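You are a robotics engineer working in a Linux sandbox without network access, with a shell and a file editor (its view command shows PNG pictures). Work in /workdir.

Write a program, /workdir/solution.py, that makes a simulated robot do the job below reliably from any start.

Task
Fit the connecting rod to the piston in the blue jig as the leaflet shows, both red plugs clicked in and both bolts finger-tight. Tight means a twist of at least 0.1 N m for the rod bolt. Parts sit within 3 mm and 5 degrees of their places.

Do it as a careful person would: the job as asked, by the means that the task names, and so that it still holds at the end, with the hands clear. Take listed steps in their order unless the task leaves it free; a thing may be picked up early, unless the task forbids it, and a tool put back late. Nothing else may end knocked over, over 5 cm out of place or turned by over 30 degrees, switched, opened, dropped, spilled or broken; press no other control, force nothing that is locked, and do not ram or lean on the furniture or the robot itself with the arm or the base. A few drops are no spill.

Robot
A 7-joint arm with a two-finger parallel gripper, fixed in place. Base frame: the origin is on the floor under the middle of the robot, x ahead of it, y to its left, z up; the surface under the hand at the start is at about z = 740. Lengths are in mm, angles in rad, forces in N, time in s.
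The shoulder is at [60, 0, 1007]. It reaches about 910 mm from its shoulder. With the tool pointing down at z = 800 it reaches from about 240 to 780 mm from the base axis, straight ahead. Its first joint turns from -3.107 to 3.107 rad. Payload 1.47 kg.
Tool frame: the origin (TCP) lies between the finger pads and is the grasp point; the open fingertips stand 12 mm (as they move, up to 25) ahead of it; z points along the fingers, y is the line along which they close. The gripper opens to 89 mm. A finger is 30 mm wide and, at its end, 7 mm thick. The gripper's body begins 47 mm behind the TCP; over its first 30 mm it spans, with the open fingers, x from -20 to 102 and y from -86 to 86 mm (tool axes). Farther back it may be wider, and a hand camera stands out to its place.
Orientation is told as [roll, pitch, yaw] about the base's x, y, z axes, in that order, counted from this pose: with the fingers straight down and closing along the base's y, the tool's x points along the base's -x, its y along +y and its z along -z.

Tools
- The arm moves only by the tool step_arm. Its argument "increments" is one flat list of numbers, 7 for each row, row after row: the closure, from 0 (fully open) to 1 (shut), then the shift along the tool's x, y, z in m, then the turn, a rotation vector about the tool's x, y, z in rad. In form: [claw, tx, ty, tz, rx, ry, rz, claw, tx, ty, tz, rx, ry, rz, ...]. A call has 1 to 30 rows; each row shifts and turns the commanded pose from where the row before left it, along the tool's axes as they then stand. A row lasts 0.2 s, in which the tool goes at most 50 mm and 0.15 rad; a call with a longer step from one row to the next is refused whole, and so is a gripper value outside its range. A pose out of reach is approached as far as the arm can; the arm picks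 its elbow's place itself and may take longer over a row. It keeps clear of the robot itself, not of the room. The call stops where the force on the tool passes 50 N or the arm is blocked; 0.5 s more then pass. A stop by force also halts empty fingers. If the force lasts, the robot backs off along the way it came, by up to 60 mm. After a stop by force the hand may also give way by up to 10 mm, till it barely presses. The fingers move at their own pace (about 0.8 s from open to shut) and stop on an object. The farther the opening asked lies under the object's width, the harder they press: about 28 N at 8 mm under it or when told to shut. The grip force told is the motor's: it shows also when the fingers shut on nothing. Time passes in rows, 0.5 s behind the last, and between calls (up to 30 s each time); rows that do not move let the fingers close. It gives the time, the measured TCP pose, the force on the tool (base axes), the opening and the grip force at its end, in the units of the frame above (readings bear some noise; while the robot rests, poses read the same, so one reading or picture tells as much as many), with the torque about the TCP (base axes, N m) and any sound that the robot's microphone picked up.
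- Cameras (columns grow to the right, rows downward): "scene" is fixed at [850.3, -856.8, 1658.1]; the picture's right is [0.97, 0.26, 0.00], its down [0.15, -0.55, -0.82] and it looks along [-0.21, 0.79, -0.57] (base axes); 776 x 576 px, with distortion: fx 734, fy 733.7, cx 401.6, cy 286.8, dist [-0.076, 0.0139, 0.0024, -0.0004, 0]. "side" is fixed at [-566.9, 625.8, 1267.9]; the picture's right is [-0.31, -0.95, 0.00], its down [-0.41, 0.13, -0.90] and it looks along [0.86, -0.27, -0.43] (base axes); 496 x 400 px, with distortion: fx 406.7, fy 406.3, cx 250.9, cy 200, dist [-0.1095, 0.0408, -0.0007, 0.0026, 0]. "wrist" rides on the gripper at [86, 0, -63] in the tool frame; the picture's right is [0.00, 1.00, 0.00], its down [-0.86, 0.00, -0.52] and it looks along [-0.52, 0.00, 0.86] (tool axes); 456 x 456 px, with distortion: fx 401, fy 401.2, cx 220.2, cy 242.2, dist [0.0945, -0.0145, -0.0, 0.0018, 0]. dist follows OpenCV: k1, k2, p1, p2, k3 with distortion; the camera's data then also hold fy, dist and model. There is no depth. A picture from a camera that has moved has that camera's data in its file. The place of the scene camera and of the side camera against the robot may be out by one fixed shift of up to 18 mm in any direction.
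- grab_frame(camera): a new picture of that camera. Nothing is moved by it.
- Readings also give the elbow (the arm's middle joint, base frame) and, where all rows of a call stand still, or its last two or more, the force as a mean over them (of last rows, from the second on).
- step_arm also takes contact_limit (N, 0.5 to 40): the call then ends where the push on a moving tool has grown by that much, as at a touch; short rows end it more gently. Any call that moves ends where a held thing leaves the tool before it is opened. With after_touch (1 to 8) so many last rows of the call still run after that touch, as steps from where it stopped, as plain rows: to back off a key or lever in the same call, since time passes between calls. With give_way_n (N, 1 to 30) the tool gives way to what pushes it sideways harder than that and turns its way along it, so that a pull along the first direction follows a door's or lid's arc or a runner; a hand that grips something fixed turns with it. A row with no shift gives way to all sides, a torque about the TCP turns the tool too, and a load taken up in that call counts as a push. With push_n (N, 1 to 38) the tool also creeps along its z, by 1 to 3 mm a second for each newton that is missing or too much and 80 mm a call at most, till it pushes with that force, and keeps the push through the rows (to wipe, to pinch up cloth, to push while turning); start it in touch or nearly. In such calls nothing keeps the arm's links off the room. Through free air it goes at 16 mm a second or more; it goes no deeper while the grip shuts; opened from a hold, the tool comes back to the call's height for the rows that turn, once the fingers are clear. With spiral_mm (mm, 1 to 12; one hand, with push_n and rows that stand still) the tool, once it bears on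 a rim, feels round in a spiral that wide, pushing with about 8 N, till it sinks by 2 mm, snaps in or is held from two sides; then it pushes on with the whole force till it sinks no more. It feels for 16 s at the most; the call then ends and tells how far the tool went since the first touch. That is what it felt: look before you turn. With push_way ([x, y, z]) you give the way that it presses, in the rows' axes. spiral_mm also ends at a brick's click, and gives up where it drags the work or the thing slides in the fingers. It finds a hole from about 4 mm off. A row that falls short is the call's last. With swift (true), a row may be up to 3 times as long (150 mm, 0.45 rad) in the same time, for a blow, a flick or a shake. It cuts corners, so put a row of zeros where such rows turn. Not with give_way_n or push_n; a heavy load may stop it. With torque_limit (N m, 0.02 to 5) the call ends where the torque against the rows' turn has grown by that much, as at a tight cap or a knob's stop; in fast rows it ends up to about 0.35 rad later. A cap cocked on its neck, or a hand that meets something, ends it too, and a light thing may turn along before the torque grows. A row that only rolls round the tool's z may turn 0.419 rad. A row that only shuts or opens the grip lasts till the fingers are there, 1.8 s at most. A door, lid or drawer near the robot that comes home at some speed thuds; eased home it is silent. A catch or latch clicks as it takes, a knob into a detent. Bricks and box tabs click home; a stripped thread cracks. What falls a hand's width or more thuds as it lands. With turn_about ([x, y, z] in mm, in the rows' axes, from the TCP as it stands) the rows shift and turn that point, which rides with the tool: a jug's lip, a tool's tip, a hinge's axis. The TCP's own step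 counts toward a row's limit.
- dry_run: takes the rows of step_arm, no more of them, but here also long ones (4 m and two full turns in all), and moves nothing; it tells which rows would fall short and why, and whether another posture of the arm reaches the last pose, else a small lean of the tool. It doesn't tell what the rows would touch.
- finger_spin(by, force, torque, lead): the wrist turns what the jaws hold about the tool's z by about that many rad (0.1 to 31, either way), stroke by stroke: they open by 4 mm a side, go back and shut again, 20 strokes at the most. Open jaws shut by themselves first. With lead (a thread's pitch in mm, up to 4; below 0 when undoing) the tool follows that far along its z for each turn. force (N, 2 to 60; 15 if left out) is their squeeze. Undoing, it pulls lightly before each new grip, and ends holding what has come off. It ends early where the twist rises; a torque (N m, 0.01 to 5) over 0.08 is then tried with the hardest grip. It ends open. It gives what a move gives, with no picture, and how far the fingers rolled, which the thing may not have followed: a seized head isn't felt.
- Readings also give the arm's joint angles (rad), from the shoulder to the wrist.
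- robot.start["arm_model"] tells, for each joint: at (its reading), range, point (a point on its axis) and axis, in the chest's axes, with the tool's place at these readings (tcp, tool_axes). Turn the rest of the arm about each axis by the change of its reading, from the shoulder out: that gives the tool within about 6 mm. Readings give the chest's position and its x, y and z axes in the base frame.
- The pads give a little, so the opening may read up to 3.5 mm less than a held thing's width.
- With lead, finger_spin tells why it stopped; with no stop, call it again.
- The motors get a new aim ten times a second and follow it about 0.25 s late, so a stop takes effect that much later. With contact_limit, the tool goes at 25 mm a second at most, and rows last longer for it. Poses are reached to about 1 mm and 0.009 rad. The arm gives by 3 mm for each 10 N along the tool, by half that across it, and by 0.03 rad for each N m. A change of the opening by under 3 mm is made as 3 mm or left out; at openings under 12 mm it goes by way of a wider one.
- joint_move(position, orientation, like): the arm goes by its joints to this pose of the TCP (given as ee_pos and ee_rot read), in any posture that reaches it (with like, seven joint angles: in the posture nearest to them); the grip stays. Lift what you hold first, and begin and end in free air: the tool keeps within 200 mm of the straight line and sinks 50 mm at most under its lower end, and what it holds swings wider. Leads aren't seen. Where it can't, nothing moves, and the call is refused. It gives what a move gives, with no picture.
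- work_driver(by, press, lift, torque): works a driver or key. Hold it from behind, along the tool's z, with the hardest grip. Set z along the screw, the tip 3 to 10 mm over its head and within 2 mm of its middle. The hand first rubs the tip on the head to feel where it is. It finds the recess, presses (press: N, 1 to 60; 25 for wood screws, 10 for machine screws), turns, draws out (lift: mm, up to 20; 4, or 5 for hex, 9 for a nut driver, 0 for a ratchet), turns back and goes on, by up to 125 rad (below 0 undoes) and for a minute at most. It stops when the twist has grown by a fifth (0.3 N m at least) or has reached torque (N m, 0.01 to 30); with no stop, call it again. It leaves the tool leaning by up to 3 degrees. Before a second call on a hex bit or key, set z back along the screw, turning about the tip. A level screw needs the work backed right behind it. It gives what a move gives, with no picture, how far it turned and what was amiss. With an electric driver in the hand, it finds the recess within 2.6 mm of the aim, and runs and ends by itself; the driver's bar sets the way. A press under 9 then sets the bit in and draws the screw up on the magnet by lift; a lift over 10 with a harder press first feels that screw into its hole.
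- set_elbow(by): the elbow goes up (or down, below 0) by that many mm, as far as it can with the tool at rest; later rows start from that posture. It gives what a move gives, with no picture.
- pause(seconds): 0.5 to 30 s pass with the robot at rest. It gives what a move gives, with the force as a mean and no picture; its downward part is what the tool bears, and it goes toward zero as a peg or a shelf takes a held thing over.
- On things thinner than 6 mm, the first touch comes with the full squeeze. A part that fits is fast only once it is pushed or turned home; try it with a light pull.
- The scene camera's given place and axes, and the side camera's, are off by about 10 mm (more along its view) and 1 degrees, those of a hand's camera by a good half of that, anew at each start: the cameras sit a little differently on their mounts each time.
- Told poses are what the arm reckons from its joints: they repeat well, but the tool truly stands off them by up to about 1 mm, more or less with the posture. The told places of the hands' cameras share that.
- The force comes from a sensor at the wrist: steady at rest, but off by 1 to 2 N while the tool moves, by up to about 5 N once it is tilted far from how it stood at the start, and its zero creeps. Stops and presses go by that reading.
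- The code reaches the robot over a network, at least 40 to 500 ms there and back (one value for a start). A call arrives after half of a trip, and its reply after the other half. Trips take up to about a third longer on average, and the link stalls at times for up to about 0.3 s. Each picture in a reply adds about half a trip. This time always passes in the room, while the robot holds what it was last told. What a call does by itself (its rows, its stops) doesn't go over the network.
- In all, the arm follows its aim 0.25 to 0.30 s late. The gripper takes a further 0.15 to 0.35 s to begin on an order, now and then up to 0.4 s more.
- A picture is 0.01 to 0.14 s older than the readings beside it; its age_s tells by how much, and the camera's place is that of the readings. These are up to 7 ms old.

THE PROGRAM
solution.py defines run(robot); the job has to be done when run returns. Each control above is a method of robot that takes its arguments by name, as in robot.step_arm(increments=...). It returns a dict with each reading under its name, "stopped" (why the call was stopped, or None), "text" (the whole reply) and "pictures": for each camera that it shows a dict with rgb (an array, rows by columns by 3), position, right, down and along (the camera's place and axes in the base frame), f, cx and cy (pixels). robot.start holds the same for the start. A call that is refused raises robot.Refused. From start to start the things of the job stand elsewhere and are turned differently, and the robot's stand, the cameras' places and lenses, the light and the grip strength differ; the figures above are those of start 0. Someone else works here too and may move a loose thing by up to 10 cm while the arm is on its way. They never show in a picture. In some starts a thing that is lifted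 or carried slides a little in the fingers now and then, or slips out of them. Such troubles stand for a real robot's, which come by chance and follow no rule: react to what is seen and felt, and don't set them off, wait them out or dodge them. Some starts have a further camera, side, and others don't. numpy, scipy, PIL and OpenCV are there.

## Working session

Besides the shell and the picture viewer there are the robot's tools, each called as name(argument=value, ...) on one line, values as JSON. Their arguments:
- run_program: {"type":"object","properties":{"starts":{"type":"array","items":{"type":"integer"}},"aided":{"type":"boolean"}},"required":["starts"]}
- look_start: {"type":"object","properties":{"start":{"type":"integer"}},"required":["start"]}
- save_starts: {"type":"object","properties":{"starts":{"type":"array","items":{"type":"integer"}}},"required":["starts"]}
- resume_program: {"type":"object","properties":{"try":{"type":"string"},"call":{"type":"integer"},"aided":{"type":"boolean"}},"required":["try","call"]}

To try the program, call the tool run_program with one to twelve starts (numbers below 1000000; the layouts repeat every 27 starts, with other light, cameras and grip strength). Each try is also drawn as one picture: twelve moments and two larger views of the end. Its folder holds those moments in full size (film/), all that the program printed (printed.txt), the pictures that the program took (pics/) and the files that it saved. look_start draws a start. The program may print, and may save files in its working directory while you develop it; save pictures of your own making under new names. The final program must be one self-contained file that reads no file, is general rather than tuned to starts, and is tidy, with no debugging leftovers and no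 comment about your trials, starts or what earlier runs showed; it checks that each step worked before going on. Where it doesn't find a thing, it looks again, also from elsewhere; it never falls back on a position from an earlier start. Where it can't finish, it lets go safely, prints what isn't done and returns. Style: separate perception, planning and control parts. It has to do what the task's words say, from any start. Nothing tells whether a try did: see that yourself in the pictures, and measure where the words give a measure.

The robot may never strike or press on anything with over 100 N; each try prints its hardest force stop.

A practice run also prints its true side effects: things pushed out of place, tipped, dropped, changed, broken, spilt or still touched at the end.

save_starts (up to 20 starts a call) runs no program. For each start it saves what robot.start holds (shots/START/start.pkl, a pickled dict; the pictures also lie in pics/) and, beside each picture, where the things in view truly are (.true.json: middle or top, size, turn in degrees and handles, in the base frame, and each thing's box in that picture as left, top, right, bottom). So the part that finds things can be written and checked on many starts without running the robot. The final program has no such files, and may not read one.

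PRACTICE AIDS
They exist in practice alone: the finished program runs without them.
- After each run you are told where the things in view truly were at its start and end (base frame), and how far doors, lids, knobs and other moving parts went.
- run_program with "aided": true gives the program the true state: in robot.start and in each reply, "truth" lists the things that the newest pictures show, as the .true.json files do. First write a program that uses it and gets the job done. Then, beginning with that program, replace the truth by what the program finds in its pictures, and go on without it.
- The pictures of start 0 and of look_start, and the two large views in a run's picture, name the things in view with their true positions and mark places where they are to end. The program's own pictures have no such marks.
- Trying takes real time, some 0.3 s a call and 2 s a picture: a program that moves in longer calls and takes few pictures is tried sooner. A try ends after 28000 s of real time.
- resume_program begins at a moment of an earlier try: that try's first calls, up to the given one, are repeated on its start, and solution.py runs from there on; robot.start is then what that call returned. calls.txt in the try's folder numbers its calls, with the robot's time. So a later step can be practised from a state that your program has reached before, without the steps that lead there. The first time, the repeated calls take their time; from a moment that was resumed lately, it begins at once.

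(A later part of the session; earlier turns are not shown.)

```bash
cd /workdir && sed -n '/== rear sleeve/,/== front sleeve 0.5/p' runs/073_start154/log.txt | cut -c1-210 | head -60; grep -h -A4 "ROUGH ('" runs/0[4-7]*/log.txt | grep -E "ROUGH|picked|!!!" | awk '/ROUGH/{if(l)print l; l=$0; next}{l=l" || "$0}END{print l}' | sed -E "s/ +/ /g; s/'STAGE[^|]*//; s/\[c[0-9]+ p[0-9]+\]//g" | cut -c1-170 | tail -42
```

```text
== rear sleeve 0.0 [c417 p92] clock 991 real 1901 cpu 716
  confirm True sleeve [-44.2 151.8   8.2] lying 0.62 by 1.0 mm 0.1 deg [c428 p94]
  plan None 2s
  ROUGH ('[-53.5 134.1  32.2] tilt 21 lean -4 cam -115', 'w 16.0 op 20', 'STAGE [140. -97.   8.]') 31s
  route LJJL 2s
  true_up 0.8 0.004 -> 0.6 0.004
  left [-54.5 134.   76.7] F[-0.2  0.1 -1.1] op 20.0  [c446 p96]
  !!! the jaws did not close on the sleeve as they should [c446 p96]
== rear sleeve 0.5 [c446 p96] clock 1090 real 2029 cpu 762
  confirm True sleeve [-45.9 155.4   8.2] lying 0.58 by 4.0 mm 0.0 deg [c455 p98]
  SHOVE? stuck True sleeve [-45.9 155.4   8.2] lying 0.58 30s
  confirm True cap [ 385.  -119.6   -0.7] lying 0.50 by 1.1 mm 0.2 deg [c466 p100]
  plan ('[ 361.8 -110.    40.7] tilt 40 lean -0 cam 158', 'w 24.0 op 37', '') 0s
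  picked op 23.9 refit 1.0 mm 0.2 deg [c477 p102]
  SHOVE sleeve [-45.9 155.4   8.2] lying 0.58 None 198s
  SHOVE sleeve [-45.9 155.4   8.2] lying 0.58 None 165s
  recover [ 361.5 -109.8   85.3] F[ 0.2  0.6 -3.1] op 23.9  [c477 p102]
  touch 4 [ 361.4 -109.6   40.3] F[ 0.1  0.4 -1. ] op 23.9 the force on the tool changed by as much as w to go 4.6 [c480 p102]
  advanced short -0.4 [ 361.4 -109.6   40.3] F[ 0.1  0.4 -1. ] op 23.9 the force on the tool changed by as much as w [c480 p102]
  left [334.1 -98.4  74.3] F[ 0.3  0.5 -1.5] op 36.8  [c482 p102]
  confirm True sleeve [-45.8 155.4   8.2] lying 0.56 by 0.2 mm 0.0 deg [c495 p104]
  plan None 2s
  ROUGH None 27s
  SHOVE sleeve [-45.8 155.4   8.2] lying 0.56 ('[-39.9 138.4  30.6] tilt 32 lean -15 cam -103', 0.0, array([-56., -15.])) 244s
  route LJJL 2s
  true_up 2.4 0.008 -> 2.6 0.004
  confirm False sleeve [-97.5 141.7   8.3] lying 0.56 by 0.0 mm 0.0 deg [c519 p106]
  search sleeve [-97.5 141.7   8.3]
      confirm True sleeve [-93.7  11.6   6.2] lying 0.46 by 1.0 mm 2.4 deg [c544 p112]
    review 6 new:  doubts [[99.0, 101.0], [-60.0, 158.0], [-183.0, -34.0], [-168.0, -28.0], [147.0, 110.0], [129.0, 107.0], [63.0, 86.0], [81.0, 98.0], [33.0, 89.0], [9.0, 89.0], [-78.0, -40.0], [-78.0, -13.0],
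    review 3 new:  doubts [[246.0, 158.0], [-48.0, 158.0], [-33.0, 152.0], [57.0, 74.0], [45.0, 86.0], [213.0, 158.0], [-66.0, 158.0], [195.0, 158.0], [27.0, 89.0], [93.0, 98.0], [69.0, 158.0], [174.0, 158.0], 
    review 3 new:  doubts [[-60.0, 158.0], [-60.0, 74.0], [-75.0, 152.0], [-15.0, 158.0], [-42.0, 158.0], [54.0, 158.0], [-126.0, 89.0], [72.0, 158.0], [6.0, 158.0], [36.0, 158.0], [-54.0, 89.0], [-120.0, 74.0]
      confirm True sleeve [-93.5  10.6   6.2] lying 0.41 by 1.1 mm 2.5 deg [c590 p121]
      confirm True bolt [-126.  -110.1   16.5] lying 0.65 by 0.6 mm 0.1 deg [c590 p121]
    review 3 new:  doubts [[-111.0, 20.0], [-183.0, -31.0], [-168.0, -25.0], [-63.0, -73.0], [-183.0, -13.0], [-135.0, -100.0], [-75.0, -1.0], [-75.0, -61.0], [-75.0, -19.0], [-201.0, -28.0], [-72.0, -43.0], [-
      confirm True sleeve [-93.9  10.1   6.2] lying 0.34 by 0.6 mm 3.4 deg [c600 p124]
      confirm True bolt [-126.4 -109.8   16.6] lying 0.68 by 0.5 mm 0.1 deg [c600 p124]
    review 3 new:  doubts [[-111.0, 17.0], [-126.0, 71.0], [-75.0, 14.0], [-186.0, -34.0], [-171.0, -28.0], [-78.0, -4.0], [-81.0, -22.0], [-81.0, -40.0], [-78.0, 35.0], [-75.0, 53.0], [-123.0, 50.0], [-117.0, 
  confirm True sleeve [-93.4  10.5   6.3] lying 0.51 by 0.6 mm 1.9 deg [c609 p126]
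  plan ('[-89.3  10.7  28.2] tilt 0 lean 0 cam -177', 'w 12.0 op 25', 'STAGE [140. -97.   6.]') 6s
  picked op 12.0 refit 0.4 mm 0.2 deg [c619 p128]
  carried [136.9 -98.9  27.9] tilt 0 lean -0 cam 30 gap 0 op 25.0 [c625 p128]
  touch 4 [137.2 -99.2  27.8] F[-0.4  0.3 -0.3] op 12.0 the force on the tool changed by as much as w to go 5.0 [c627 p128]
  advanced short -0.0 [137.2 -99.2  27.8] F[-0.4  0.3 -0.3] op 12.0 the force on the tool changed by as much as w [c627 p128]
  left [137.1 -99.   72.7] F[-0.2  0.4 -1. ] op 25.3  [c629 p128]
  confirm True sleeve [140.  -98.    5.6] lying 0.58 by 0.8 mm 0.1 deg [c635 p130]
  plan ('[ 126.2 -106.1   27.6] tilt 0 lean -0 cam 30', 'w 12.0 op 25', '') 4s
  picked op 12.0 refit 0.1 mm 0.0 deg [c643 p132]
  carried [-22.   36.5 212.8] tilt 90 lean -0 cam 0 gap 0 op 20.0 [c648 p132]
  pads 0.62 [-0.2 -0.2] 0.0 deg  p133
  jig seen [-0.5  0.6 -0. ]
  touch 4 [-22.1  37.2 213.8] F[-0.   1.4 -1.1] op 12.0 the force on the tool changed by as much as w to go 4.2 [c652 p133]
  advanced short 1.2 [-22.1  37.2 213.8] F[-0.   1.4 -1.1] op 12.0 the force on the tool changed by as much as w [c652 p133]
  left [-22.   37.3 258.2] F[-0.   1.3 -2.1] op 20.0  [c654 p133]
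  check 0.62 [-0.   0.1  0.5] r[ 0.3  0.6 -0. ]  [c662 p135]
== front sleeve 0.0 [c662 p135] clock 1755 real 3644 cpu 1703
  search sleeve None
    fixtures stand [136.  24.] wide board [-193.  -12.] narrow board [264. -22.] leaflet [-540.   46.] 4s
      confirm True core [278.8 125.8  15.4] lying 0.58 by 0.3 mm 0.0 deg [c718 p151]
      confirm True bolt [ -26.2 -102.9   10.4] z[ 0.21 -0.93 -0.3 ] 0.59 by 1.2 mm 1.1 deg [c718 p151]
 ROUGH ('[ 41.6 129.5 36.9] tilt 28 lean 16 cam -78', 'w 28.0 op 32', 
 ROUGH ('[ 39.9 128.6 37.5] tilt 29 lean 18 cam -80', 'w 36.0 op 40', 
 ROUGH ('[ 41.9 127.5 37.4] tilt 26 lean 16 cam -77', 'w 32.0 op 36', 
 ROUGH ('[ 43.2 125.8 37.6] tilt 26 lean 18 cam -86', 'w 60.0 op 64', || !!! no good hold on the shell was found 
 ROUGH ('[ 47.2 127.9 36.9] tilt 26 lean 16 cam -85', 'w 60.0 op 64', || picked op 5.2 refit 2.9 mm 0.3 deg 
 ROUGH ('[148.8 117.6 39.4] tilt 23 lean -16 cam -112', 'w 68.0 op 72', || picked op 63.6 refit 1.2 mm 0.4 deg 
 ROUGH ('[-71.7 125.6 30.5] tilt 50 lean -0 cam 55', 'w 24.0 op 28', || picked op 19.6 refit 7.6 mm 0.0 deg 
 ROUGH ('[-210.1 36.7 36.2] tilt 1 lean -1 cam -144', 'w 20.0 op 24', || picked op 16.3 refit 2.1 mm 0.1 deg 
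 ROUGH ('[-257.8 54.7 38.2] tilt 8 lean -0 cam 77', 'w 48.0 op 52', || picked op 12.8 refit 1.3 mm 0.0 deg 
 ROUGH ('[-284. 124.8 28.9] tilt 16 lean -1 cam -80', 'w 52.0 op 56', || picked op 49.6 refit 0.8 mm 0.0 deg 
 ROUGH ('[-191.4 -91.2 38.4] tilt 9 lean -5 cam 126', 'w 8.0 op 12', || picked op 7.3 refit 0.4 mm 0.2 deg 
 ROUGH ('[-115.1 130. 26.9] tilt 24 lean 1 cam -76', 'w 72.0 op 76', || picked op 68.1 refit 0.5 mm 0.1 deg 
 ROUGH ('[475.9 84.7 34.3] tilt 35 lean 1 cam 25', 'w 60.0 op 64', || picked op 57.3 refit 0.4 mm 0.1 deg 
 ROUGH ('[-166.8 131.8 31.8] tilt 28 lean 1 cam -105', 'w 28.0 op 32', || picked op 19.2 refit 7.3 mm 0.0 deg 
 ROUGH ('[90.4 5.3 31.4] tilt 2 lean -2 cam -0', 'w 52.0 op 56', || picked op 12.5 refit 0.8 mm 0.0 deg 
 ROUGH ('[-302.4 -73.6 32.6] tilt 17 lean 7 cam 14', 'w 52.0 op 56', || picked op 49.0 refit 0.7 mm 0.0 deg 
 ROUGH ('[ 72.4 109.1 29.7] tilt 3 lean 0 cam -73', 'w 16.0 op 20', || picked op 11.6 refit 2.2 mm 0.3 deg 
 ROUGH ('[ 48.8 107.6 31.4] tilt 6 lean 6 cam -106', 'w 80.0 op 84', 
 ROUGH ('[ 30.4 105.4 35. ] tilt 28 lean -16 cam 25', 'w 20.0 op 24', || picked op 3.6 refit 14.5 mm 0.1 deg 
 ROUGH ('[-309.1 48.7 34.5] tilt 35 lean 4 cam 164', 'w 48.0 op 52', || picked op 11.9 refit 1.2 mm 0.0 deg 
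 ROUGH ('[289.8 127.4 32.2] tilt 25 lean -2 cam -58', 'w 24.0 op 28', 
 ROUGH ('[102.6 91.6 28.2] tilt 3 lean 3 cam 150', 'w 24.0 op 28', || picked op 18.9 refit 9.1 mm 0.1 deg 
 ROUGH ('[-112.3 128.4 29. ] tilt 21 lean 5 cam -76', 'w 72.0 op 76', || picked op 68.0 refit 0.5 mm 0.0 deg 
 ROUGH ('[474.3 84.8 35.5] tilt 35 lean 1 cam 24', 'w 60.0 op 64', || picked op 57.2 refit 0.5 mm 0.1 deg 
 ROUGH ('[77.8 94.6 41.1] tilt 12 lean -10 cam 1', 'w 36.0 op 40', || !!! the jaws did not close on the shell as they should 
 ROUGH ('[86.1 99.3 34.9] tilt 13 lean -12 cam 17', 'w 32.0 op 36', 
 ROUGH ('[101.4 89.3 29.2] tilt 4 lean -2 cam -2', 'w 28.0 op 32', 
 ROUGH ('[-90.7 30.1 25.6] tilt 1 lean -0 cam -178', 'w 52.0 op 56', || picked op 49.3 refit 0.9 mm 0.0 deg 
 ROUGH ('[71.9 83.6 38.4] tilt 5 lean 1 cam 26', 'w 16.0 op 20', || picked op 12.1 refit 1.0 mm 0.1 deg 
 ROUGH ('[381.4 73.3 35. ] tilt 42 lean -10 cam -93', 'w 28.0 op 32', || picked op 24.4 refit 2.3 mm 0.1 deg 
 ROUGH ('[-92.7 103.9 29.3] tilt 2 lean -2 cam -62', 'w 8.0 op 12', || picked op 7.2 refit 0.3 mm 0.0 deg  || !!! the arm was stopped on its way (the held thing left the 
 ROUGH ('[-53.5 134.1 32.2] tilt 21 lean -4 cam -115', 'w 16.0 op 20', || !!! the jaws did not close on the sleeve as they should 
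 ROUGH ('[ 93.5 102.1 33.9] tilt 18 lean 8 cam -36', 'w 28.0 op 32', || !!! the shell is no longer there 
 ROUGH ('[ 52.4 101.1 41.8] tilt 18 lean -3 cam 151', 'w 28.0 op 32', 
 ROUGH ('[ 31.9 107.5 46.1] tilt 37 lean -9 cam 145', 'w 28.0 op 32', 
 ROUGH ('[57.5 95.1 40.6] tilt 14 lean -5 cam 152', 'w 28.0 op 32', 
 ROUGH ('[ 35.8 107.3 35.7] tilt 30 lean -1 cam 155', 'w 24.0 op 28', 
 ROUGH ('[ 38.6 107.1 37.8] tilt 29 lean -2 cam 153', 'w 24.0 op 28', 
 ROUGH ('[-16.2 113. 38.2] tilt 29 lean -29 cam -76', 'w 56.0 op 60', || !!! no good hold on the shell was found 
 ROUGH ('[-19.6 112.4 38.8] tilt 29 lean -29 cam -78', 'w 56.0 op 60', 
 ROUGH ('[-63.5 125.9 38.1] tilt 26 lean -16 cam -100', 'w 32.0 op 36', || picked op 3.6 refit 9.1 mm 0.1 deg 
 ROUGH ('[-124.3 110.9 30.7] tilt 10 lean 4 cam -73', 'w 20.0 op 24', || picked op 16.1 refit 2.7 mm 0.1 deg 
```

```bash
cd /workdir; wc -l src/*.py; cat src/p4b_rough.py
```

```text
   126 src/a_geom.py
   163 src/b_mesh.py
   251 src/c_models.py
   172 src/d1_view.py
   116 src/d2_fit.py
    90 src/d3_jig.py
   147 src/d4_fixtures.py
    94 src/d5_parts.py
   114 src/d6_scene.py
    93 src/p1_kin.py
   122 src/p2_room.py
   130 src/p3_route.py
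   172 src/p4_grasp.py
   241 src/p4b_rough.py
   144 src/p4c_transfer.py
    80 src/p5_seats.py
    49 src/p6_look.py
   165 src/q1_arm.py
   105 src/q2_lookout.py
   236 src/q3_handler.py
   266 src/q4_job.py
  3076 total
NOSE = 20 * Z
ROD_END = Mesh([lathe([(0, -12), (18.2, -12), (18.2, 12), (0, 12)], 32)], spacing=4)


def random_tools(point, nose, scatter, count=24000):
    """Tool poses that point downward in any way, with the nose, a point in the tool's frame, about the point."""
    ways = DICE.normal(size=(count, 3))
    ways[:, 2] = -np.abs(ways[:, 2]) - 0.25 * np.hypot(ways[:, 0], ways[:, 1])
    z, y = unit(ways), unit(np.cross(ways, DICE.normal(size=(count, 3))))
    poses = np.tile(np.eye(4), (count, 1, 1))
    poses[:, :3, :3] = np.stack([np.cross(y, z), y, z], 2)
    offsets = DICE.uniform(-1, 1, (count, 3)) * scatter * np.where(DICE.random((count, 1)) < 0.5, [1, 0, 1], 1)
    poses[:, :3, 3] = point + np.einsum("nij,nj->ni", poses[:, :3, :3], offsets - nose)
    return poses


def climb(space, poses, nose, judge, rounds=60):
    """Tool poses without a fault, found by bettering the given ones at random; judge gives faults and costs."""
    kinematics = space.kinematics

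    def rate(poses, q, reached):
        faults, costs = judge(poses)
        beyond = shortfall(q, kinematics.low + kinematics.ABOVE_LOW + 0.05) + shortfall(
            -q, kinematics.BELOW_HIGH + 0.05 - kinematics.high)
        room = space.of_arm(q, 15)
        faults = faults + 0.3 * shortfall(room, 4) + 30 * beyond.sum(1) + 50 * ~reached
        return faults, 3 * (faults > 0) + faults + 0.3 * (costs + kinematics.strain(q) + 0.03 * (15 - room))

    poses = poses[kinematics.in_reach(poses)]
    if len(poses) < 100:
        return poses[:0]
    poses = poses[np.argsort(np.concatenate([judge(some)[0] for some in np.array_split(poses, 10)]))[:1500]]
    q, reached = kinematics.solve(poses)
    faults, scores = rate(poses, q, reached)
    for keep, size in zip(np.geomspace(400, 50, rounds).astype(int), np.geomspace(1, 0.15, rounds)):
        best, brood = np.argsort(scores)[:keep], 1200 // keep
        poses, q, faults, scores = poses[best], q[best], faults[best], scores[best]
        parents = np.repeat(np.arange(len(best)), brood)
        steps = DICE.normal(size=(len(parents), 6)) * size * DICE.uniform(0.2, 1.3, (len(parents), 1))
        tried = poses[parents]
        tried[:, :3, 3] += tried[:, :3, :3] @ nose + steps[:, :3] * [4, 4, 1.5]
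        tried[:, :3, :3] = turn(0.13 * steps[:, 3:]) @ tried[:, :3, :3]
        tried[:, :3, 3] -= tried[:, :3, :3] @ nose
        tried_q, reached = kinematics.refine(tried, q[parents], 8)
        tried_faults, tried_scores = rate(tried, tried_q, reached)
        child = np.argmin(tried_scores.reshape(-1, brood), axis=1) + np.arange(len(best)) * brood
        better = tried_scores[child] < scores
        for old, new in ((poses, tried), (q, tried_q), (faults, tried_faults), (scores, tried_scores)):
            old[better] = new[child[better]]
    order = np.argsort(scores)
    return poses[order[faults[order] == 0]]


def crowding(space, poses, openings, with_bulk=True):
    """Faults and costs of the hand's nearness to things, each pose with its own opening."""
    faults, costs = np.zeros(len(poses)), np.zeros(len(poses))
    for opening in np.unique(openings):
        index = np.flatnonzero(openings == opening)
        room = space.of_blades(poses[index], float(opening), 2.5)
        faults[index] += shortfall(room, 0.7)
        costs[index] += 0.4 * (2.5 - room)
        for balls in bulk(float(opening)) if with_bulk else ():
            room = balls.clearance(poses[index], space.bodies, 8)
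            faults[index] += 0.5 * shortfall(room, 2.6)
            costs[index] += 0.03 * (8 - room) ** 2
    return faults, costs


def pinch(space, part, poses):
    """How jaws at the poses would close on the part: faults, costs, the width held and the opening needed."""
    points = apply(part.T, thinned(part.mesh.points, part.mesh.radius / 14)).astype(np.float32)
    axes, origins = poses[:, :3, :3].astype(np.float32), poses[:, None, :3, 3].astype(np.float32)
    x, y, z = np.moveaxis((points - origins) @ axes, 2, 0)
    tips = np.array([fingertip(min(2 * half + 4, 88)) for half in np.abs(y).max(1)], np.float32)[:, None]
    inside = np.minimum(np.minimum(15 - np.abs(x), tips - z), z - tips + 40)
    faults, ends, middles, spreads = np.zeros(len(poses)), [], [], 0
    for side in (y, -y):
        firm = side - np.maximum(2.5 - inside, 0)
        outmost = firm.max(1, keepdims=True)
        ends.append(np.max(side - 10 * np.maximum(-1.5 - inside, 0), axis=1))
        faults += shortfall(outmost[:, 0], ends[-1] - 0.3) + shortfall(inside.max(1), 3.5)
        weights = np.exp((firm - outmost) / 0.5)
        weights /= weights.sum(1, keepdims=True)
        middles.append(np.stack([np.sum(weights * x, 1), np.sum(weights * z, 1)], 1))
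        spreads += np.sqrt(np.sum(weights * ((x - middles[-1][:, :1]) ** 2 + (z - middles[-1][:, 1:]) ** 2), 1))
    width, opening = np.clip(ends[0] + ends[1], 1, 88), 2 * np.maximum(*ends) + 4
    skew = np.maximum(np.linalg.norm(middles[0] - middles[1], axis=1) - 0.7 * spreads, 0) / width
    middle = np.einsum("ni,nij->nj", part.middle - poses[:, :3, 3], poses[:, :3, :3])
    lever = np.linalg.norm(middle[:, ::2] - (middles[0] + middles[1]) / 2, axis=1)
    centred = np.tile(shifted(part.T, 2 * Z), (len(poses), 1, 1))
    centred[:, :3, 3] += poses[:, :3, 1] * (ends[1] - ends[0])[:, None] / 2
    faults += shortfall(load_of(part.kind, np.eye(4)).clearance(centred, space.bodies, 1), -1)
    faults += shortfall(5, centred[:, 2, 3] - part.T[2, 3]) + 10 * shortfall(0.7, skew)
    faults += 0.3 * shortfall(86, opening) + 0.3 * shortfall(width, 5)
    costs = 2.5 * skew + 8 * shortfall(0.3, skew) + 0.03 * lever + 0.04 * np.abs(ends[0] - ends[1])
    costs += 0.15 * shortfall(spreads, 6)
    return faults, costs, 4 * np.floor(width / 4), np.clip(4 * np.ceil(opening / 4), 12, 88)


def rough_holds(space, part):
    """Holds that take the part from where it lies in any way at all."""
    beside = Space(space.kinematics, [*space.bodies, part])

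    def judge(poses):
        faults, costs, widths, openings = pinch(space, part, poses)
        (f1, c1), (f2, c2) = crowding(beside, poses, openings), crowding(space, poses, widths, False)
        return faults + f1 + f2, costs + c1 + c2 + 1.2 * (1 + poses[:, 2, 2])

    poses = climb(space, random_tools(part.middle, NOSE, [15, 38, 5]), NOSE, judge)
    if not len(poses):
        return ()
    _, costs, _, openings = pinch(space, part, poses)
    return Holds(inv(part.T) @ poses, openings - 4, costs, np.arange(len(poses)))


def aslant(tool):
    """Whether jaws that shut at this pose are apt to squeeze a part out along the bench."""
    return abs(tool[2, 1]) > math.sin(rad(20)) or -tool[2, 2] < math.cos(rad(58))


def roomier_shifts(space, part):
    """Level shifts, the best first, along which the part can slide to where it is easier to take."""
    kind, holds, kinematics = part.kind, holds_of(part.kind), space.kinematics
    tools = (upright(part) @ kind.alike @ holds.T[:, None]).reshape(-1, 4, 4)
    tools = DICE.permutation(tools[(tools[:, 2, 2] < -0.4) & (tools[:, 2, 3] > part.middle[2])])[:4000]
    nearer = shifted(tools, 120 * level(heading(kinematics.shoulder - part.middle)))
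    tools = tools[np.isfinite(space.postures(tools)[1]) | np.isfinite(space.postures(nearer)[1])]
    hand, skin, opening = bulk(24.0), load_of(kind, np.eye(4)), float(np.median(holds.width)) + 5

    def ease(by):
        there = shifted(tools, by)
        rooms = [3 * space.of_blades(there, opening, 5), *(balls.clearance(there, space.bodies, 15) for balls in hand)]
        return np.mean(np.sort(np.min([*rooms, 0.5 * kinematics.slack(there)], axis=0))[-5:])

    found, now = [], ease(0 * Z) if len(tools) else np.inf
    for bearing, length in grid(span(0, 345, 15), (15, 30, 55, 90, 125)):
        by = length * level(rad(bearing))
        path = shifted(np.tile(part.T, (16, 1, 1)), np.linspace(by / 16, 1.1 * by, 16) + 2 * Z)
        if skin.clearance(path, space.bodies, 1).min() > -0.5 and len(tools):
            found.append((ease(by) - now, by))
    return [by for gain, by in sorted(found, key=lambda pair: -pair[0]) if gain > 1.5]


def within_grasp(space, part, by=0.0):
    """Whether one of the grips that are known for the part could get at it, were it shifted so far."""
    return np.isfinite(Station(space, Seat(part.kind, shifted(upright(part), by)), holds_of(part.kind)).least).any()


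def is_stuck(space, part):
    """Whether neither a known grip nor a good choice of upright rough holds could take the part where it lies."""
    if not part.lying or within_grasp(space, part):
        return False
    holds, enough = rough_holds(space, part), 10 if part.kind.lathed else 40
    return len(holds) < enough or sum(not aslant(tool) for tool in part.T @ holds.T) < enough


class Fingertips:
    """Pushes with the fingers; half of a push is of use too."""

    load, nose, shortest, firm, sway = None, NOSE, 0.0, 2.3, 3

    def __init__(self, opening):
        self.opening, self.bodies = opening, fingers(np.eye(4), opening)

    def starts(self, part, way):
        return random_tools(part.middle - 10 * way, self.nose, [15, 3 + 0.6 * self.opening, 8], 10000)

    def crowding(self, space, poses):
        return crowding(space, poses, np.full(len(poses), self.opening))


class Rake(Fingertips):
    """Pushes with the small end of the rod, or the farther foot of the cap, which reach where the fingers cannot."""

    shortest, firm, sway = 0.8, 3.0, 7

    def __init__(self, kind, hold, opening):
        if kind is ROD:
            self.bodies = [Body(ROD_END, inv(hold) @ pose((0, 0, PIN_HEIGHT - SPLIT_HEIGHT)) @ Z_TO_X)]
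            self.nose = self.bodies[0].middle
        else:
            self.bodies = [Body(kind.mesh, inv(hold))]
            self.nose = max(apply(inv(hold), grid([0], (-BOLT_SPAN, BOLT_SPAN), [18])), key=lambda foot: foot[2])
        self.opening, self.load, self.up = opening, load_of(kind, hold), inv(hold)[:3, 2]

    def starts(self, part, way):
        poses = random_tools(part.middle - 26 * way + 14 * Z, self.nose, [6, 6, 6], 20000)
        return poses[poses[:, 2, :3] @ self.up > 0.6]

    def crowding(self, space, poses):
        faults, costs = super().crowding(space, poses)
        room = self.load.clearance(shifted(poses, 4 * Z), space.bodies, 7)
        slant = np.arccos(np.clip(poses[:, 2, :3] @ self.up, -1, 1))
        faults += shortfall(room, 4) + shortfall(self.load.clearance(poses, space.bodies, 3), 2.5)
        height = (poses[:, :3, :3] @ self.nose + poses[:, :3, 3])[:, 2] - BENCH_HEIGHT
        return faults + 10 * shortfall(rad(45), slant), costs + 0.5 * (7 - room) + 2 * slant ** 2 + height


def raking_seat(jig):
    """A place in the air for the cap, which calls for a firm hold with a foot far ahead and away from the camera."""
    holds = holds_of(CAP)
    aside, _, ahead = np.transpose([Rake(CAP, T, 24).nose for T in holds.T])
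    merits = np.where(holds.cost < 0.3, 0.3 * ahead + 0.15 * np.abs(aside) - 2.5 * (aside > 0), -np.inf)
    return Seat(CAP, jig @ pose((0, -120, 260)), bias=merits.max() - merits)


def plan_shove(space, part, shifts, pushers):
    """A straight move of one of the pushers that moves the part by one of the shifts, or None.

    It is given as the pusher, the tool's pose and posture at the start, and the shift.
    """
    skin, tried = apply(part.T, thinned(part.mesh.points, part.mesh.radius / 8)), []

    def bite(pusher, poses):
        local = (skin - poses[:, None, :3, 3]) @ poses[:, :3, :3]
        return -np.min([body.mesh.distance(apply(inv(body.T), local), 12).min(1) for body in pusher.bodies], axis=0)

    def judge(poses, pusher, by):
        way, sway = unit(by), pusher.sway * np.cross(unit(by), Z)
        needed = max(17 * way, pusher.shortest * by, key=np.linalg.norm)
        faults, costs = np.mean([pusher.crowding(space, shifted(poses, share * needed)) for share in (0, 0.5, 1)], 0)
        onward = sum(pusher.crowding(space, shifted(poses, share * by))[0] for share in (0.7, 1.05))
        bites = np.min([bite(pusher, shifted(poses, (6 + pusher.sway) * way + side * sway)) for side in (1, -1)], 0)
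        faults = 2 * faults + shortfall(-bite(pusher, poses), pusher.sway - 1) + shortfall(bites, pusher.firm)
        return faults, costs - bites + np.sqrt(onward)

    def unlike_the_others(by):
        return all(np.linalg.norm(by - other) > 0.4 * np.linalg.norm(other) for other in tried)

    for by in itertools.islice(filter(unlike_the_others, shifts), 3):
        tried.append(by)
        for pusher in pushers:
            way, length = unit(by), np.linalg.norm(by) + pusher.sway
            poses = climb(space, pusher.starts(part, way), pusher.nose, lambda poses: judge(poses, pusher, by), 40)[:10]
            starts = [(T, q) for T, q, cost in zip(poses, *space.postures(poses)) if np.isfinite(cost)]
            for run, (T, q) in itertools.product(np.arange(length, max(14, pusher.shortest * length), -3), starts):
                if space.line(q, T, shifted(T, run * way), pusher.opening, pusher.load) is not None:
                    return pusher, T, q, run * way
    return None
```

```bash
cd /workdir; cat src/q4_job.py
```

```text
class Job:
    """Works through the leaflet: brings each part to its seat, makes it fast, and checks it."""

    TRIES = 7
    TIGHT = 0.15
    BENEATH = {"core": "lower shell", "cap": "upper shell"}

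    def __init__(self, arm, lookout):
        self.arm, self.lookout, self.scene, self.handler = arm, lookout, lookout.scene, Handler(arm, lookout)
        self.seats = assembly(self.scene.jig)
        self.to_do, self.to_rake = list(self.seats), []

    def work(self):
        """Does the steps in their order; where a part would not go onto another, that one is seen to again."""
        setbacks = collections.Counter()
        while self.to_do and setbacks[self.to_do[0]] < self.TRIES:
            name = self.to_do[0]
            try:
                self.handler.recover()
                self.fit(name, self.seats[name], 0.5 * setbacks[name])
                del self.to_do[0]
            except TROUBLES as setback:
                print(f"{name}: {setback}")
                setbacks[name] += 1
                if name in self.BENEATH and self.handler.holds_load():
                    self.to_do.insert(0, self.BENEATH[name])

    def fit(self, name, seat, boldness):
        if boldness and name not in self.scene.fitted and self.scene.lacking()[seat.kind]:
            self.look_in_seat(name, seat)
        if name not in self.scene.fitted:
            if boldness % 1 and seat.kind not in (ROD, CAP, BOLT):
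                self.rake_with_cap(seat, boldness)
            self.handler.fetch(seat, boldness)
            if seat.kind is ROD:
                self.rake_out()
            visit = self.insert(seat)
            self.scene.fitted[name] = Part(seat.kind, seat.short(visit.gap if seat.kind is PIN else 0))
            self.handler.leave(visit)
        if seat.kind is PIN:
            self.push_home(name, seat, boldness)
        elif seat.kind is BOLT:
            self.tighten(name, seat, boldness)
        elif name == "lower shell":
            self.level(name, seat, boldness)
        elif seat.kind is not PLUG:
            self.check(name, seat, 4.5 if seat.kind is SHELL else 2.6, rad(12 if seat.kind is SLEEVE else 7))
        if seat.kind is ROD and boldness < 1.5:
            self.check_raking()
        if seat.kind in (CORE, CAP):
            with contextlib.suppress(Setback):
                self.centre_core(boldness)

    def space_ahead(self):
        """The room that the hand will have when the parts are fitted."""
        scene = self.scene
        built = [Part(seat.kind, seat.T) for seat in self.seats.values() if seat.kind is not BOLT]
        return Space(self.arm.kinematics, [*scene.obstacles(*scene.loose, *scene.fitted.values()), *built])

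    def rake(self, part, space):
        """Pushes a part with the load, to where it can be taken in that space if possible; tells whether it tried."""
        def frees(by):
            return within_grasp(space, part, by) and within_grasp(space, part, 0.8 * by)

        return self.handler.shove(part, frees) or self.handler.shove(part)

    def rake_out(self):
        """Pushes the parts that the fingers could not get at into the open, with the rod that is in the hand."""
        ahead = self.space_ahead()
        stuck = [part for part in self.scene.loose if is_stuck(ahead, part)]
        self.to_rake = [part.kind for part in stuck]
        for part in stuck:
            with contextlib.suppress(Setback):
                if self.handler.holds_firmly() and not self.rake(part, ahead):
                    self.to_rake.remove(part.kind)

    def rake_with_cap(self, seat, boldness):
        """Borrows the cap to draw the part for the seat into the open, if the fingers cannot get at it."""
        handler, (part, _) = self.handler, self.lookout.locate(seat)
        if is_stuck(handler.space(part), part):
            handler.fetch(raking_seat(self.scene.jig), boldness)
            self.rake(part, handler.space(part))
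            handler.recover()

    def check_raking(self):
        """Looks where the raked parts went; if one is still stuck, the rod has to come out again."""
        self.handler.recover()
        for part in self.scene.loose:
            if part.kind in self.to_rake and is_stuck(self.space_ahead(), part):
                self.scene.loose.append(self.scene.fitted.pop("rod"))
                raise Setback(f"it is needed once more, to rake the {part.kind.name} out")

    def look_in_seat(self, name, seat):
        """Looks whether a part that was lost on its way has dropped into its seat, or stayed half in it."""
        views = self.lookout.close_look(Part(seat.kind, seat.short(10)), 3, (20, 40, 60))
        found = max((seated(Seat(seat.kind, seat.short(rise), seat.way), views, self.scene.bodies())
                     for rise in (0, 14, 28, 42)), key=lambda part: part.share)
        if found.share > 0.38 and seat.kind is PLUG:
            self.scene.loose.append(found)
        elif found.share > 0.38:
            self.scene.fitted[name] = found

    def insert(self, seat):
        """Brings the load into its seat, lining it up anew where it does not go in; gives the visit."""
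        arm, handler, thuds = self.arm, self.handler, self.arm.thuds
        for _ in range(3):
            visit = handler.line_up(seat)
            went_in = (self.click_in if seat.kind is PLUG else self.put_in)(visit, seat)
            something_fell = arm.thuds > thuds and seat.kind in (CORE, CAP)
            if went_in and not something_fell:
                return visit
            if not handler.holds_load():
                raise Setback("it slipped out")
            arm.shift(-seat.way * ((arm.aim[:3, 3] - visit.loaded[:3, 3]) @ seat.way), 3, 25)
            if something_fell:
                raise Setback("something fell as it went in")
        raise Setback("it does not go in")

    def put_in(self, visit, seat):
        """Lowers or slides the load in, feeling for the hole if it lands on the rim; tells whether it went in."""
        arm, handler = self.arm, self.handler
        heavy = seat.kind in (ROD, PIN)
        beyond = 0 if seat.kind in (PIN, BOLT) or seat is self.seats["upper shell"] else visit.gap + 3
        short = handler.advance(visit, seat.way, beyond, 8 if heavy else 4)
        if seat.kind is CORE and short > 1.8 or seat.kind is BOLT and short + visit.gap > 33:
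            if not (handler.holds_load() and handler.peck(visit, seat.way)):
                return False
            short = handler.advance(visit, seat.way, beyond, 4)
        if short > 1.8 and seat.kind is not CORE and handler.holds_load():
            arm.feel_in(seat.way, 8 if heavy else 5, 3)
            if handler.holds_load():
                handler.sight_load(self.lookout.picture())
        if not handler.holds_load():
            return False
        part = handler.load.part_at(arm.T)
        short = (apply(seat.T, part.mesh.middle) - part.middle) @ seat.way
        aside, angle = seat.kind.misfit(part.T, seat.short(short))
        return short < visit.gap + 2.2 and aside < 3 and angle < rad(8)

    def click_in(self, visit, seat):
        """Presses a plug in, ever harder; tells whether it clicked."""
        arm, handler, clicks = self.arm, self.handler, self.arm.clicks
        handler.advance(visit, seat.way, 6, 8)
        for force in (12, 22, 36):
            if arm.clicks == clicks and handler.holds_load():
                arm.feel_in(seat.way, force, 2.5)
        if arm.clicks > clicks:
            arm.rest(2)
            arm.shift(arm.force / 6, 1.5, 20)
        return arm.clicks > clicks

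    def reach_for(self, name, seat, holds, boldness):
        """Brings the empty hand to where it goes in to work on a fitted part with one of the holds."""
        holds.cost = holds.cost + boldness * DICE.random(len(holds))
        visit = visit_with(self.handler.space(self.scene.fitted[name]), seat, holds, AS_IT_IS)
        if visit is None:
            raise Setback("the hand cannot get at it")
        self.handler.approach(visit.loaded, visit.loaded_q, visit.width)
        self.handler.aim_by_sight(visit, self.lookout.picture())
        return visit

    def push_home(self, name, seat, boldness):
        """Pushes the pin to the piston's middle with the fingertips."""
        pin = self.scene.fitted[name]
        run = gap(pin.T, seat.T)[0] + 12
        visit = self.reach_for(name, Seat(PIN, seat.T, seat.way, [run], [(3, 0, 0)]), pin_pushes(), boldness)
        short = self.handler.advance(visit, seat.way, 2.5, 20) + visit.gap
        pin.T = seat.short(max(short, 0))
        self.arm.shift(-seat.way * 16, 3, 20)
        if short > 2.8:
            raise Setback(f"it sticks {short:.0f} mm short of its place")

    def level(self, name, seat, boldness):
        """Draws the lower shell to the rod's middle, and presses its higher end flush with the split face."""
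        for allowed in (1, 1.25, 1.5, 2, 2.5):
            views = self.check(name, seat, 6, rad(30))
            shift, roll = shell_offset(seat, views, self.scene.bodies(self.scene.fitted[name]))
            if abs(shift) > max(allowed, 1.3):
                self.clamp(name, shell_clamps(), 24, boldness)
            elif abs(roll) > rad(allowed):
                presses = shell_presses(np.sign(roll))
                visit = self.reach_for(name, Seat(SHELL, seat.T, -Z, [25], [(2, 0, 0)]), presses, boldness)
                self.handler.advance(visit, -Z, 8, 10)
                self.arm.slide(visit.loaded, 4, 30)
            else:
                return
        raise Setback("it does not lie level")

    def centre_core(self, boldness):
        """Draws the core, and with it the shells, to the rod's middle if it stands off."""
        core, seat = self.scene.fitted["core"], self.seats["core"]
        found = seated(seat, self.lookout.close_look(core, 2, (40, 60)), self.scene.bodies(core), 1.5)
        if found.share > 0.22 and abs((found.middle - core.middle) @ self.scene.jig[:3, 0]) > 0.8:
            self.clamp("core", core_clamps(), 32, boldness)

    def clamp(self, name, holds, width, boldness):
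        """Centres a fitted part of that width by shutting the jaws on it and opening them again."""
        arm, seat = self.arm, self.seats[name]
        visit = self.reach_for(name, Seat(seat.kind, seat.T, -Z, [42], [(0, 0, 0)]), holds, boldness)
        if self.handler.advance(visit, -Z, 0, 5) < 2:
            arm.set_jaws(width - 3)
            arm.set_jaws(visit.width)
        arm.slide(visit.loaded, 4, 10)

    def tighten(self, name, seat, boldness):
        """Screws a bolt in with the fingers till it is tight; one that has sunk past its thread is lifted into it."""
        self.check(name, seat, 9)
        arm, sunk = self.arm, gap(self.scene.fitted[name].T, seat.T)[0] < 3.5
        turns = bolt_turns(self.handler.space(), seat)
        visit = self.reach_for(name, Seat(BOLT, seat.T, -Z, [35], [(0, 0, 0)]), turns, boldness)
        if self.handler.advance(visit, -Z, 0, 5) > 2:
            arm.slide(visit.loaded, 4, 10)
            raise Setback("the fingers do not get round its head")
        if sunk:
            arm.set_jaws(0)
            arm.shift(12 * Z, 1, 5)
            arm.set_jaws(visit.width)
            arm.slide(visit.tool, 2, 5)
        tight = arm.screw(13, self.TIGHT, 11)
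        arm.shift(35 * Z, 4, 10)
        if not tight:
            raise Setback("it does not get tight")
        self.check(name, seat)

    def check(self, name, seat, slack=2.6, slant=rad(7)):
        """Looks whether a part sits in its seat, and gives the views; if it does not, it counts as loose again."""
        scene, part, views = self.scene, self.scene.fitted[name], []
        for slants in ((40, 60), (20, 50)):
            views += self.lookout.close_look(part, 2, slants)
            found = seated(seat, views, scene.bodies(part))
            distance, angle = seat.kind.misfit(found.T, seat.T)
            if found.share > 0.22 and distance < slack and angle < slant:
                part.T = found.T if distance > 2.6 else seat.T
                return views
        del scene.fitted[name]
        if found.share > 0.3:
            scene.loose.append(found)
            raise Setback(f"it sits {distance:.1f} mm and {math.degrees(angle):.0f} degrees off")
        self.lookout.search(seat.kind, part.middle)
        raise Setback("it is not in its place")

    def withdraw(self):
        """Empties the hand and draws the arm back from the bench."""
        self.handler.recover()
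        self.handler.go_aloft()


def run(robot):
    arm = Arm(robot)
    lookout = Lookout(arm)
    for attempt in range(3):
        try:
            lookout.survey(use_fixed_cameras=attempt == 0)
            break
        except TROUBLES as setback:
            print(f"survey: {setback}")
    if lookout.scene is None:
        print("Not done: nothing was fitted, as the jig was not found.")
        return
    job = Job(arm, lookout)
    job.work()
    try:
        job.withdraw()
    except TROUBLES as setback:
        print(f"withdrawing: {setback}")
    print(f"Not done: {', '.join(job.to_do)}." if job.to_do else "All parts are fitted.")
```

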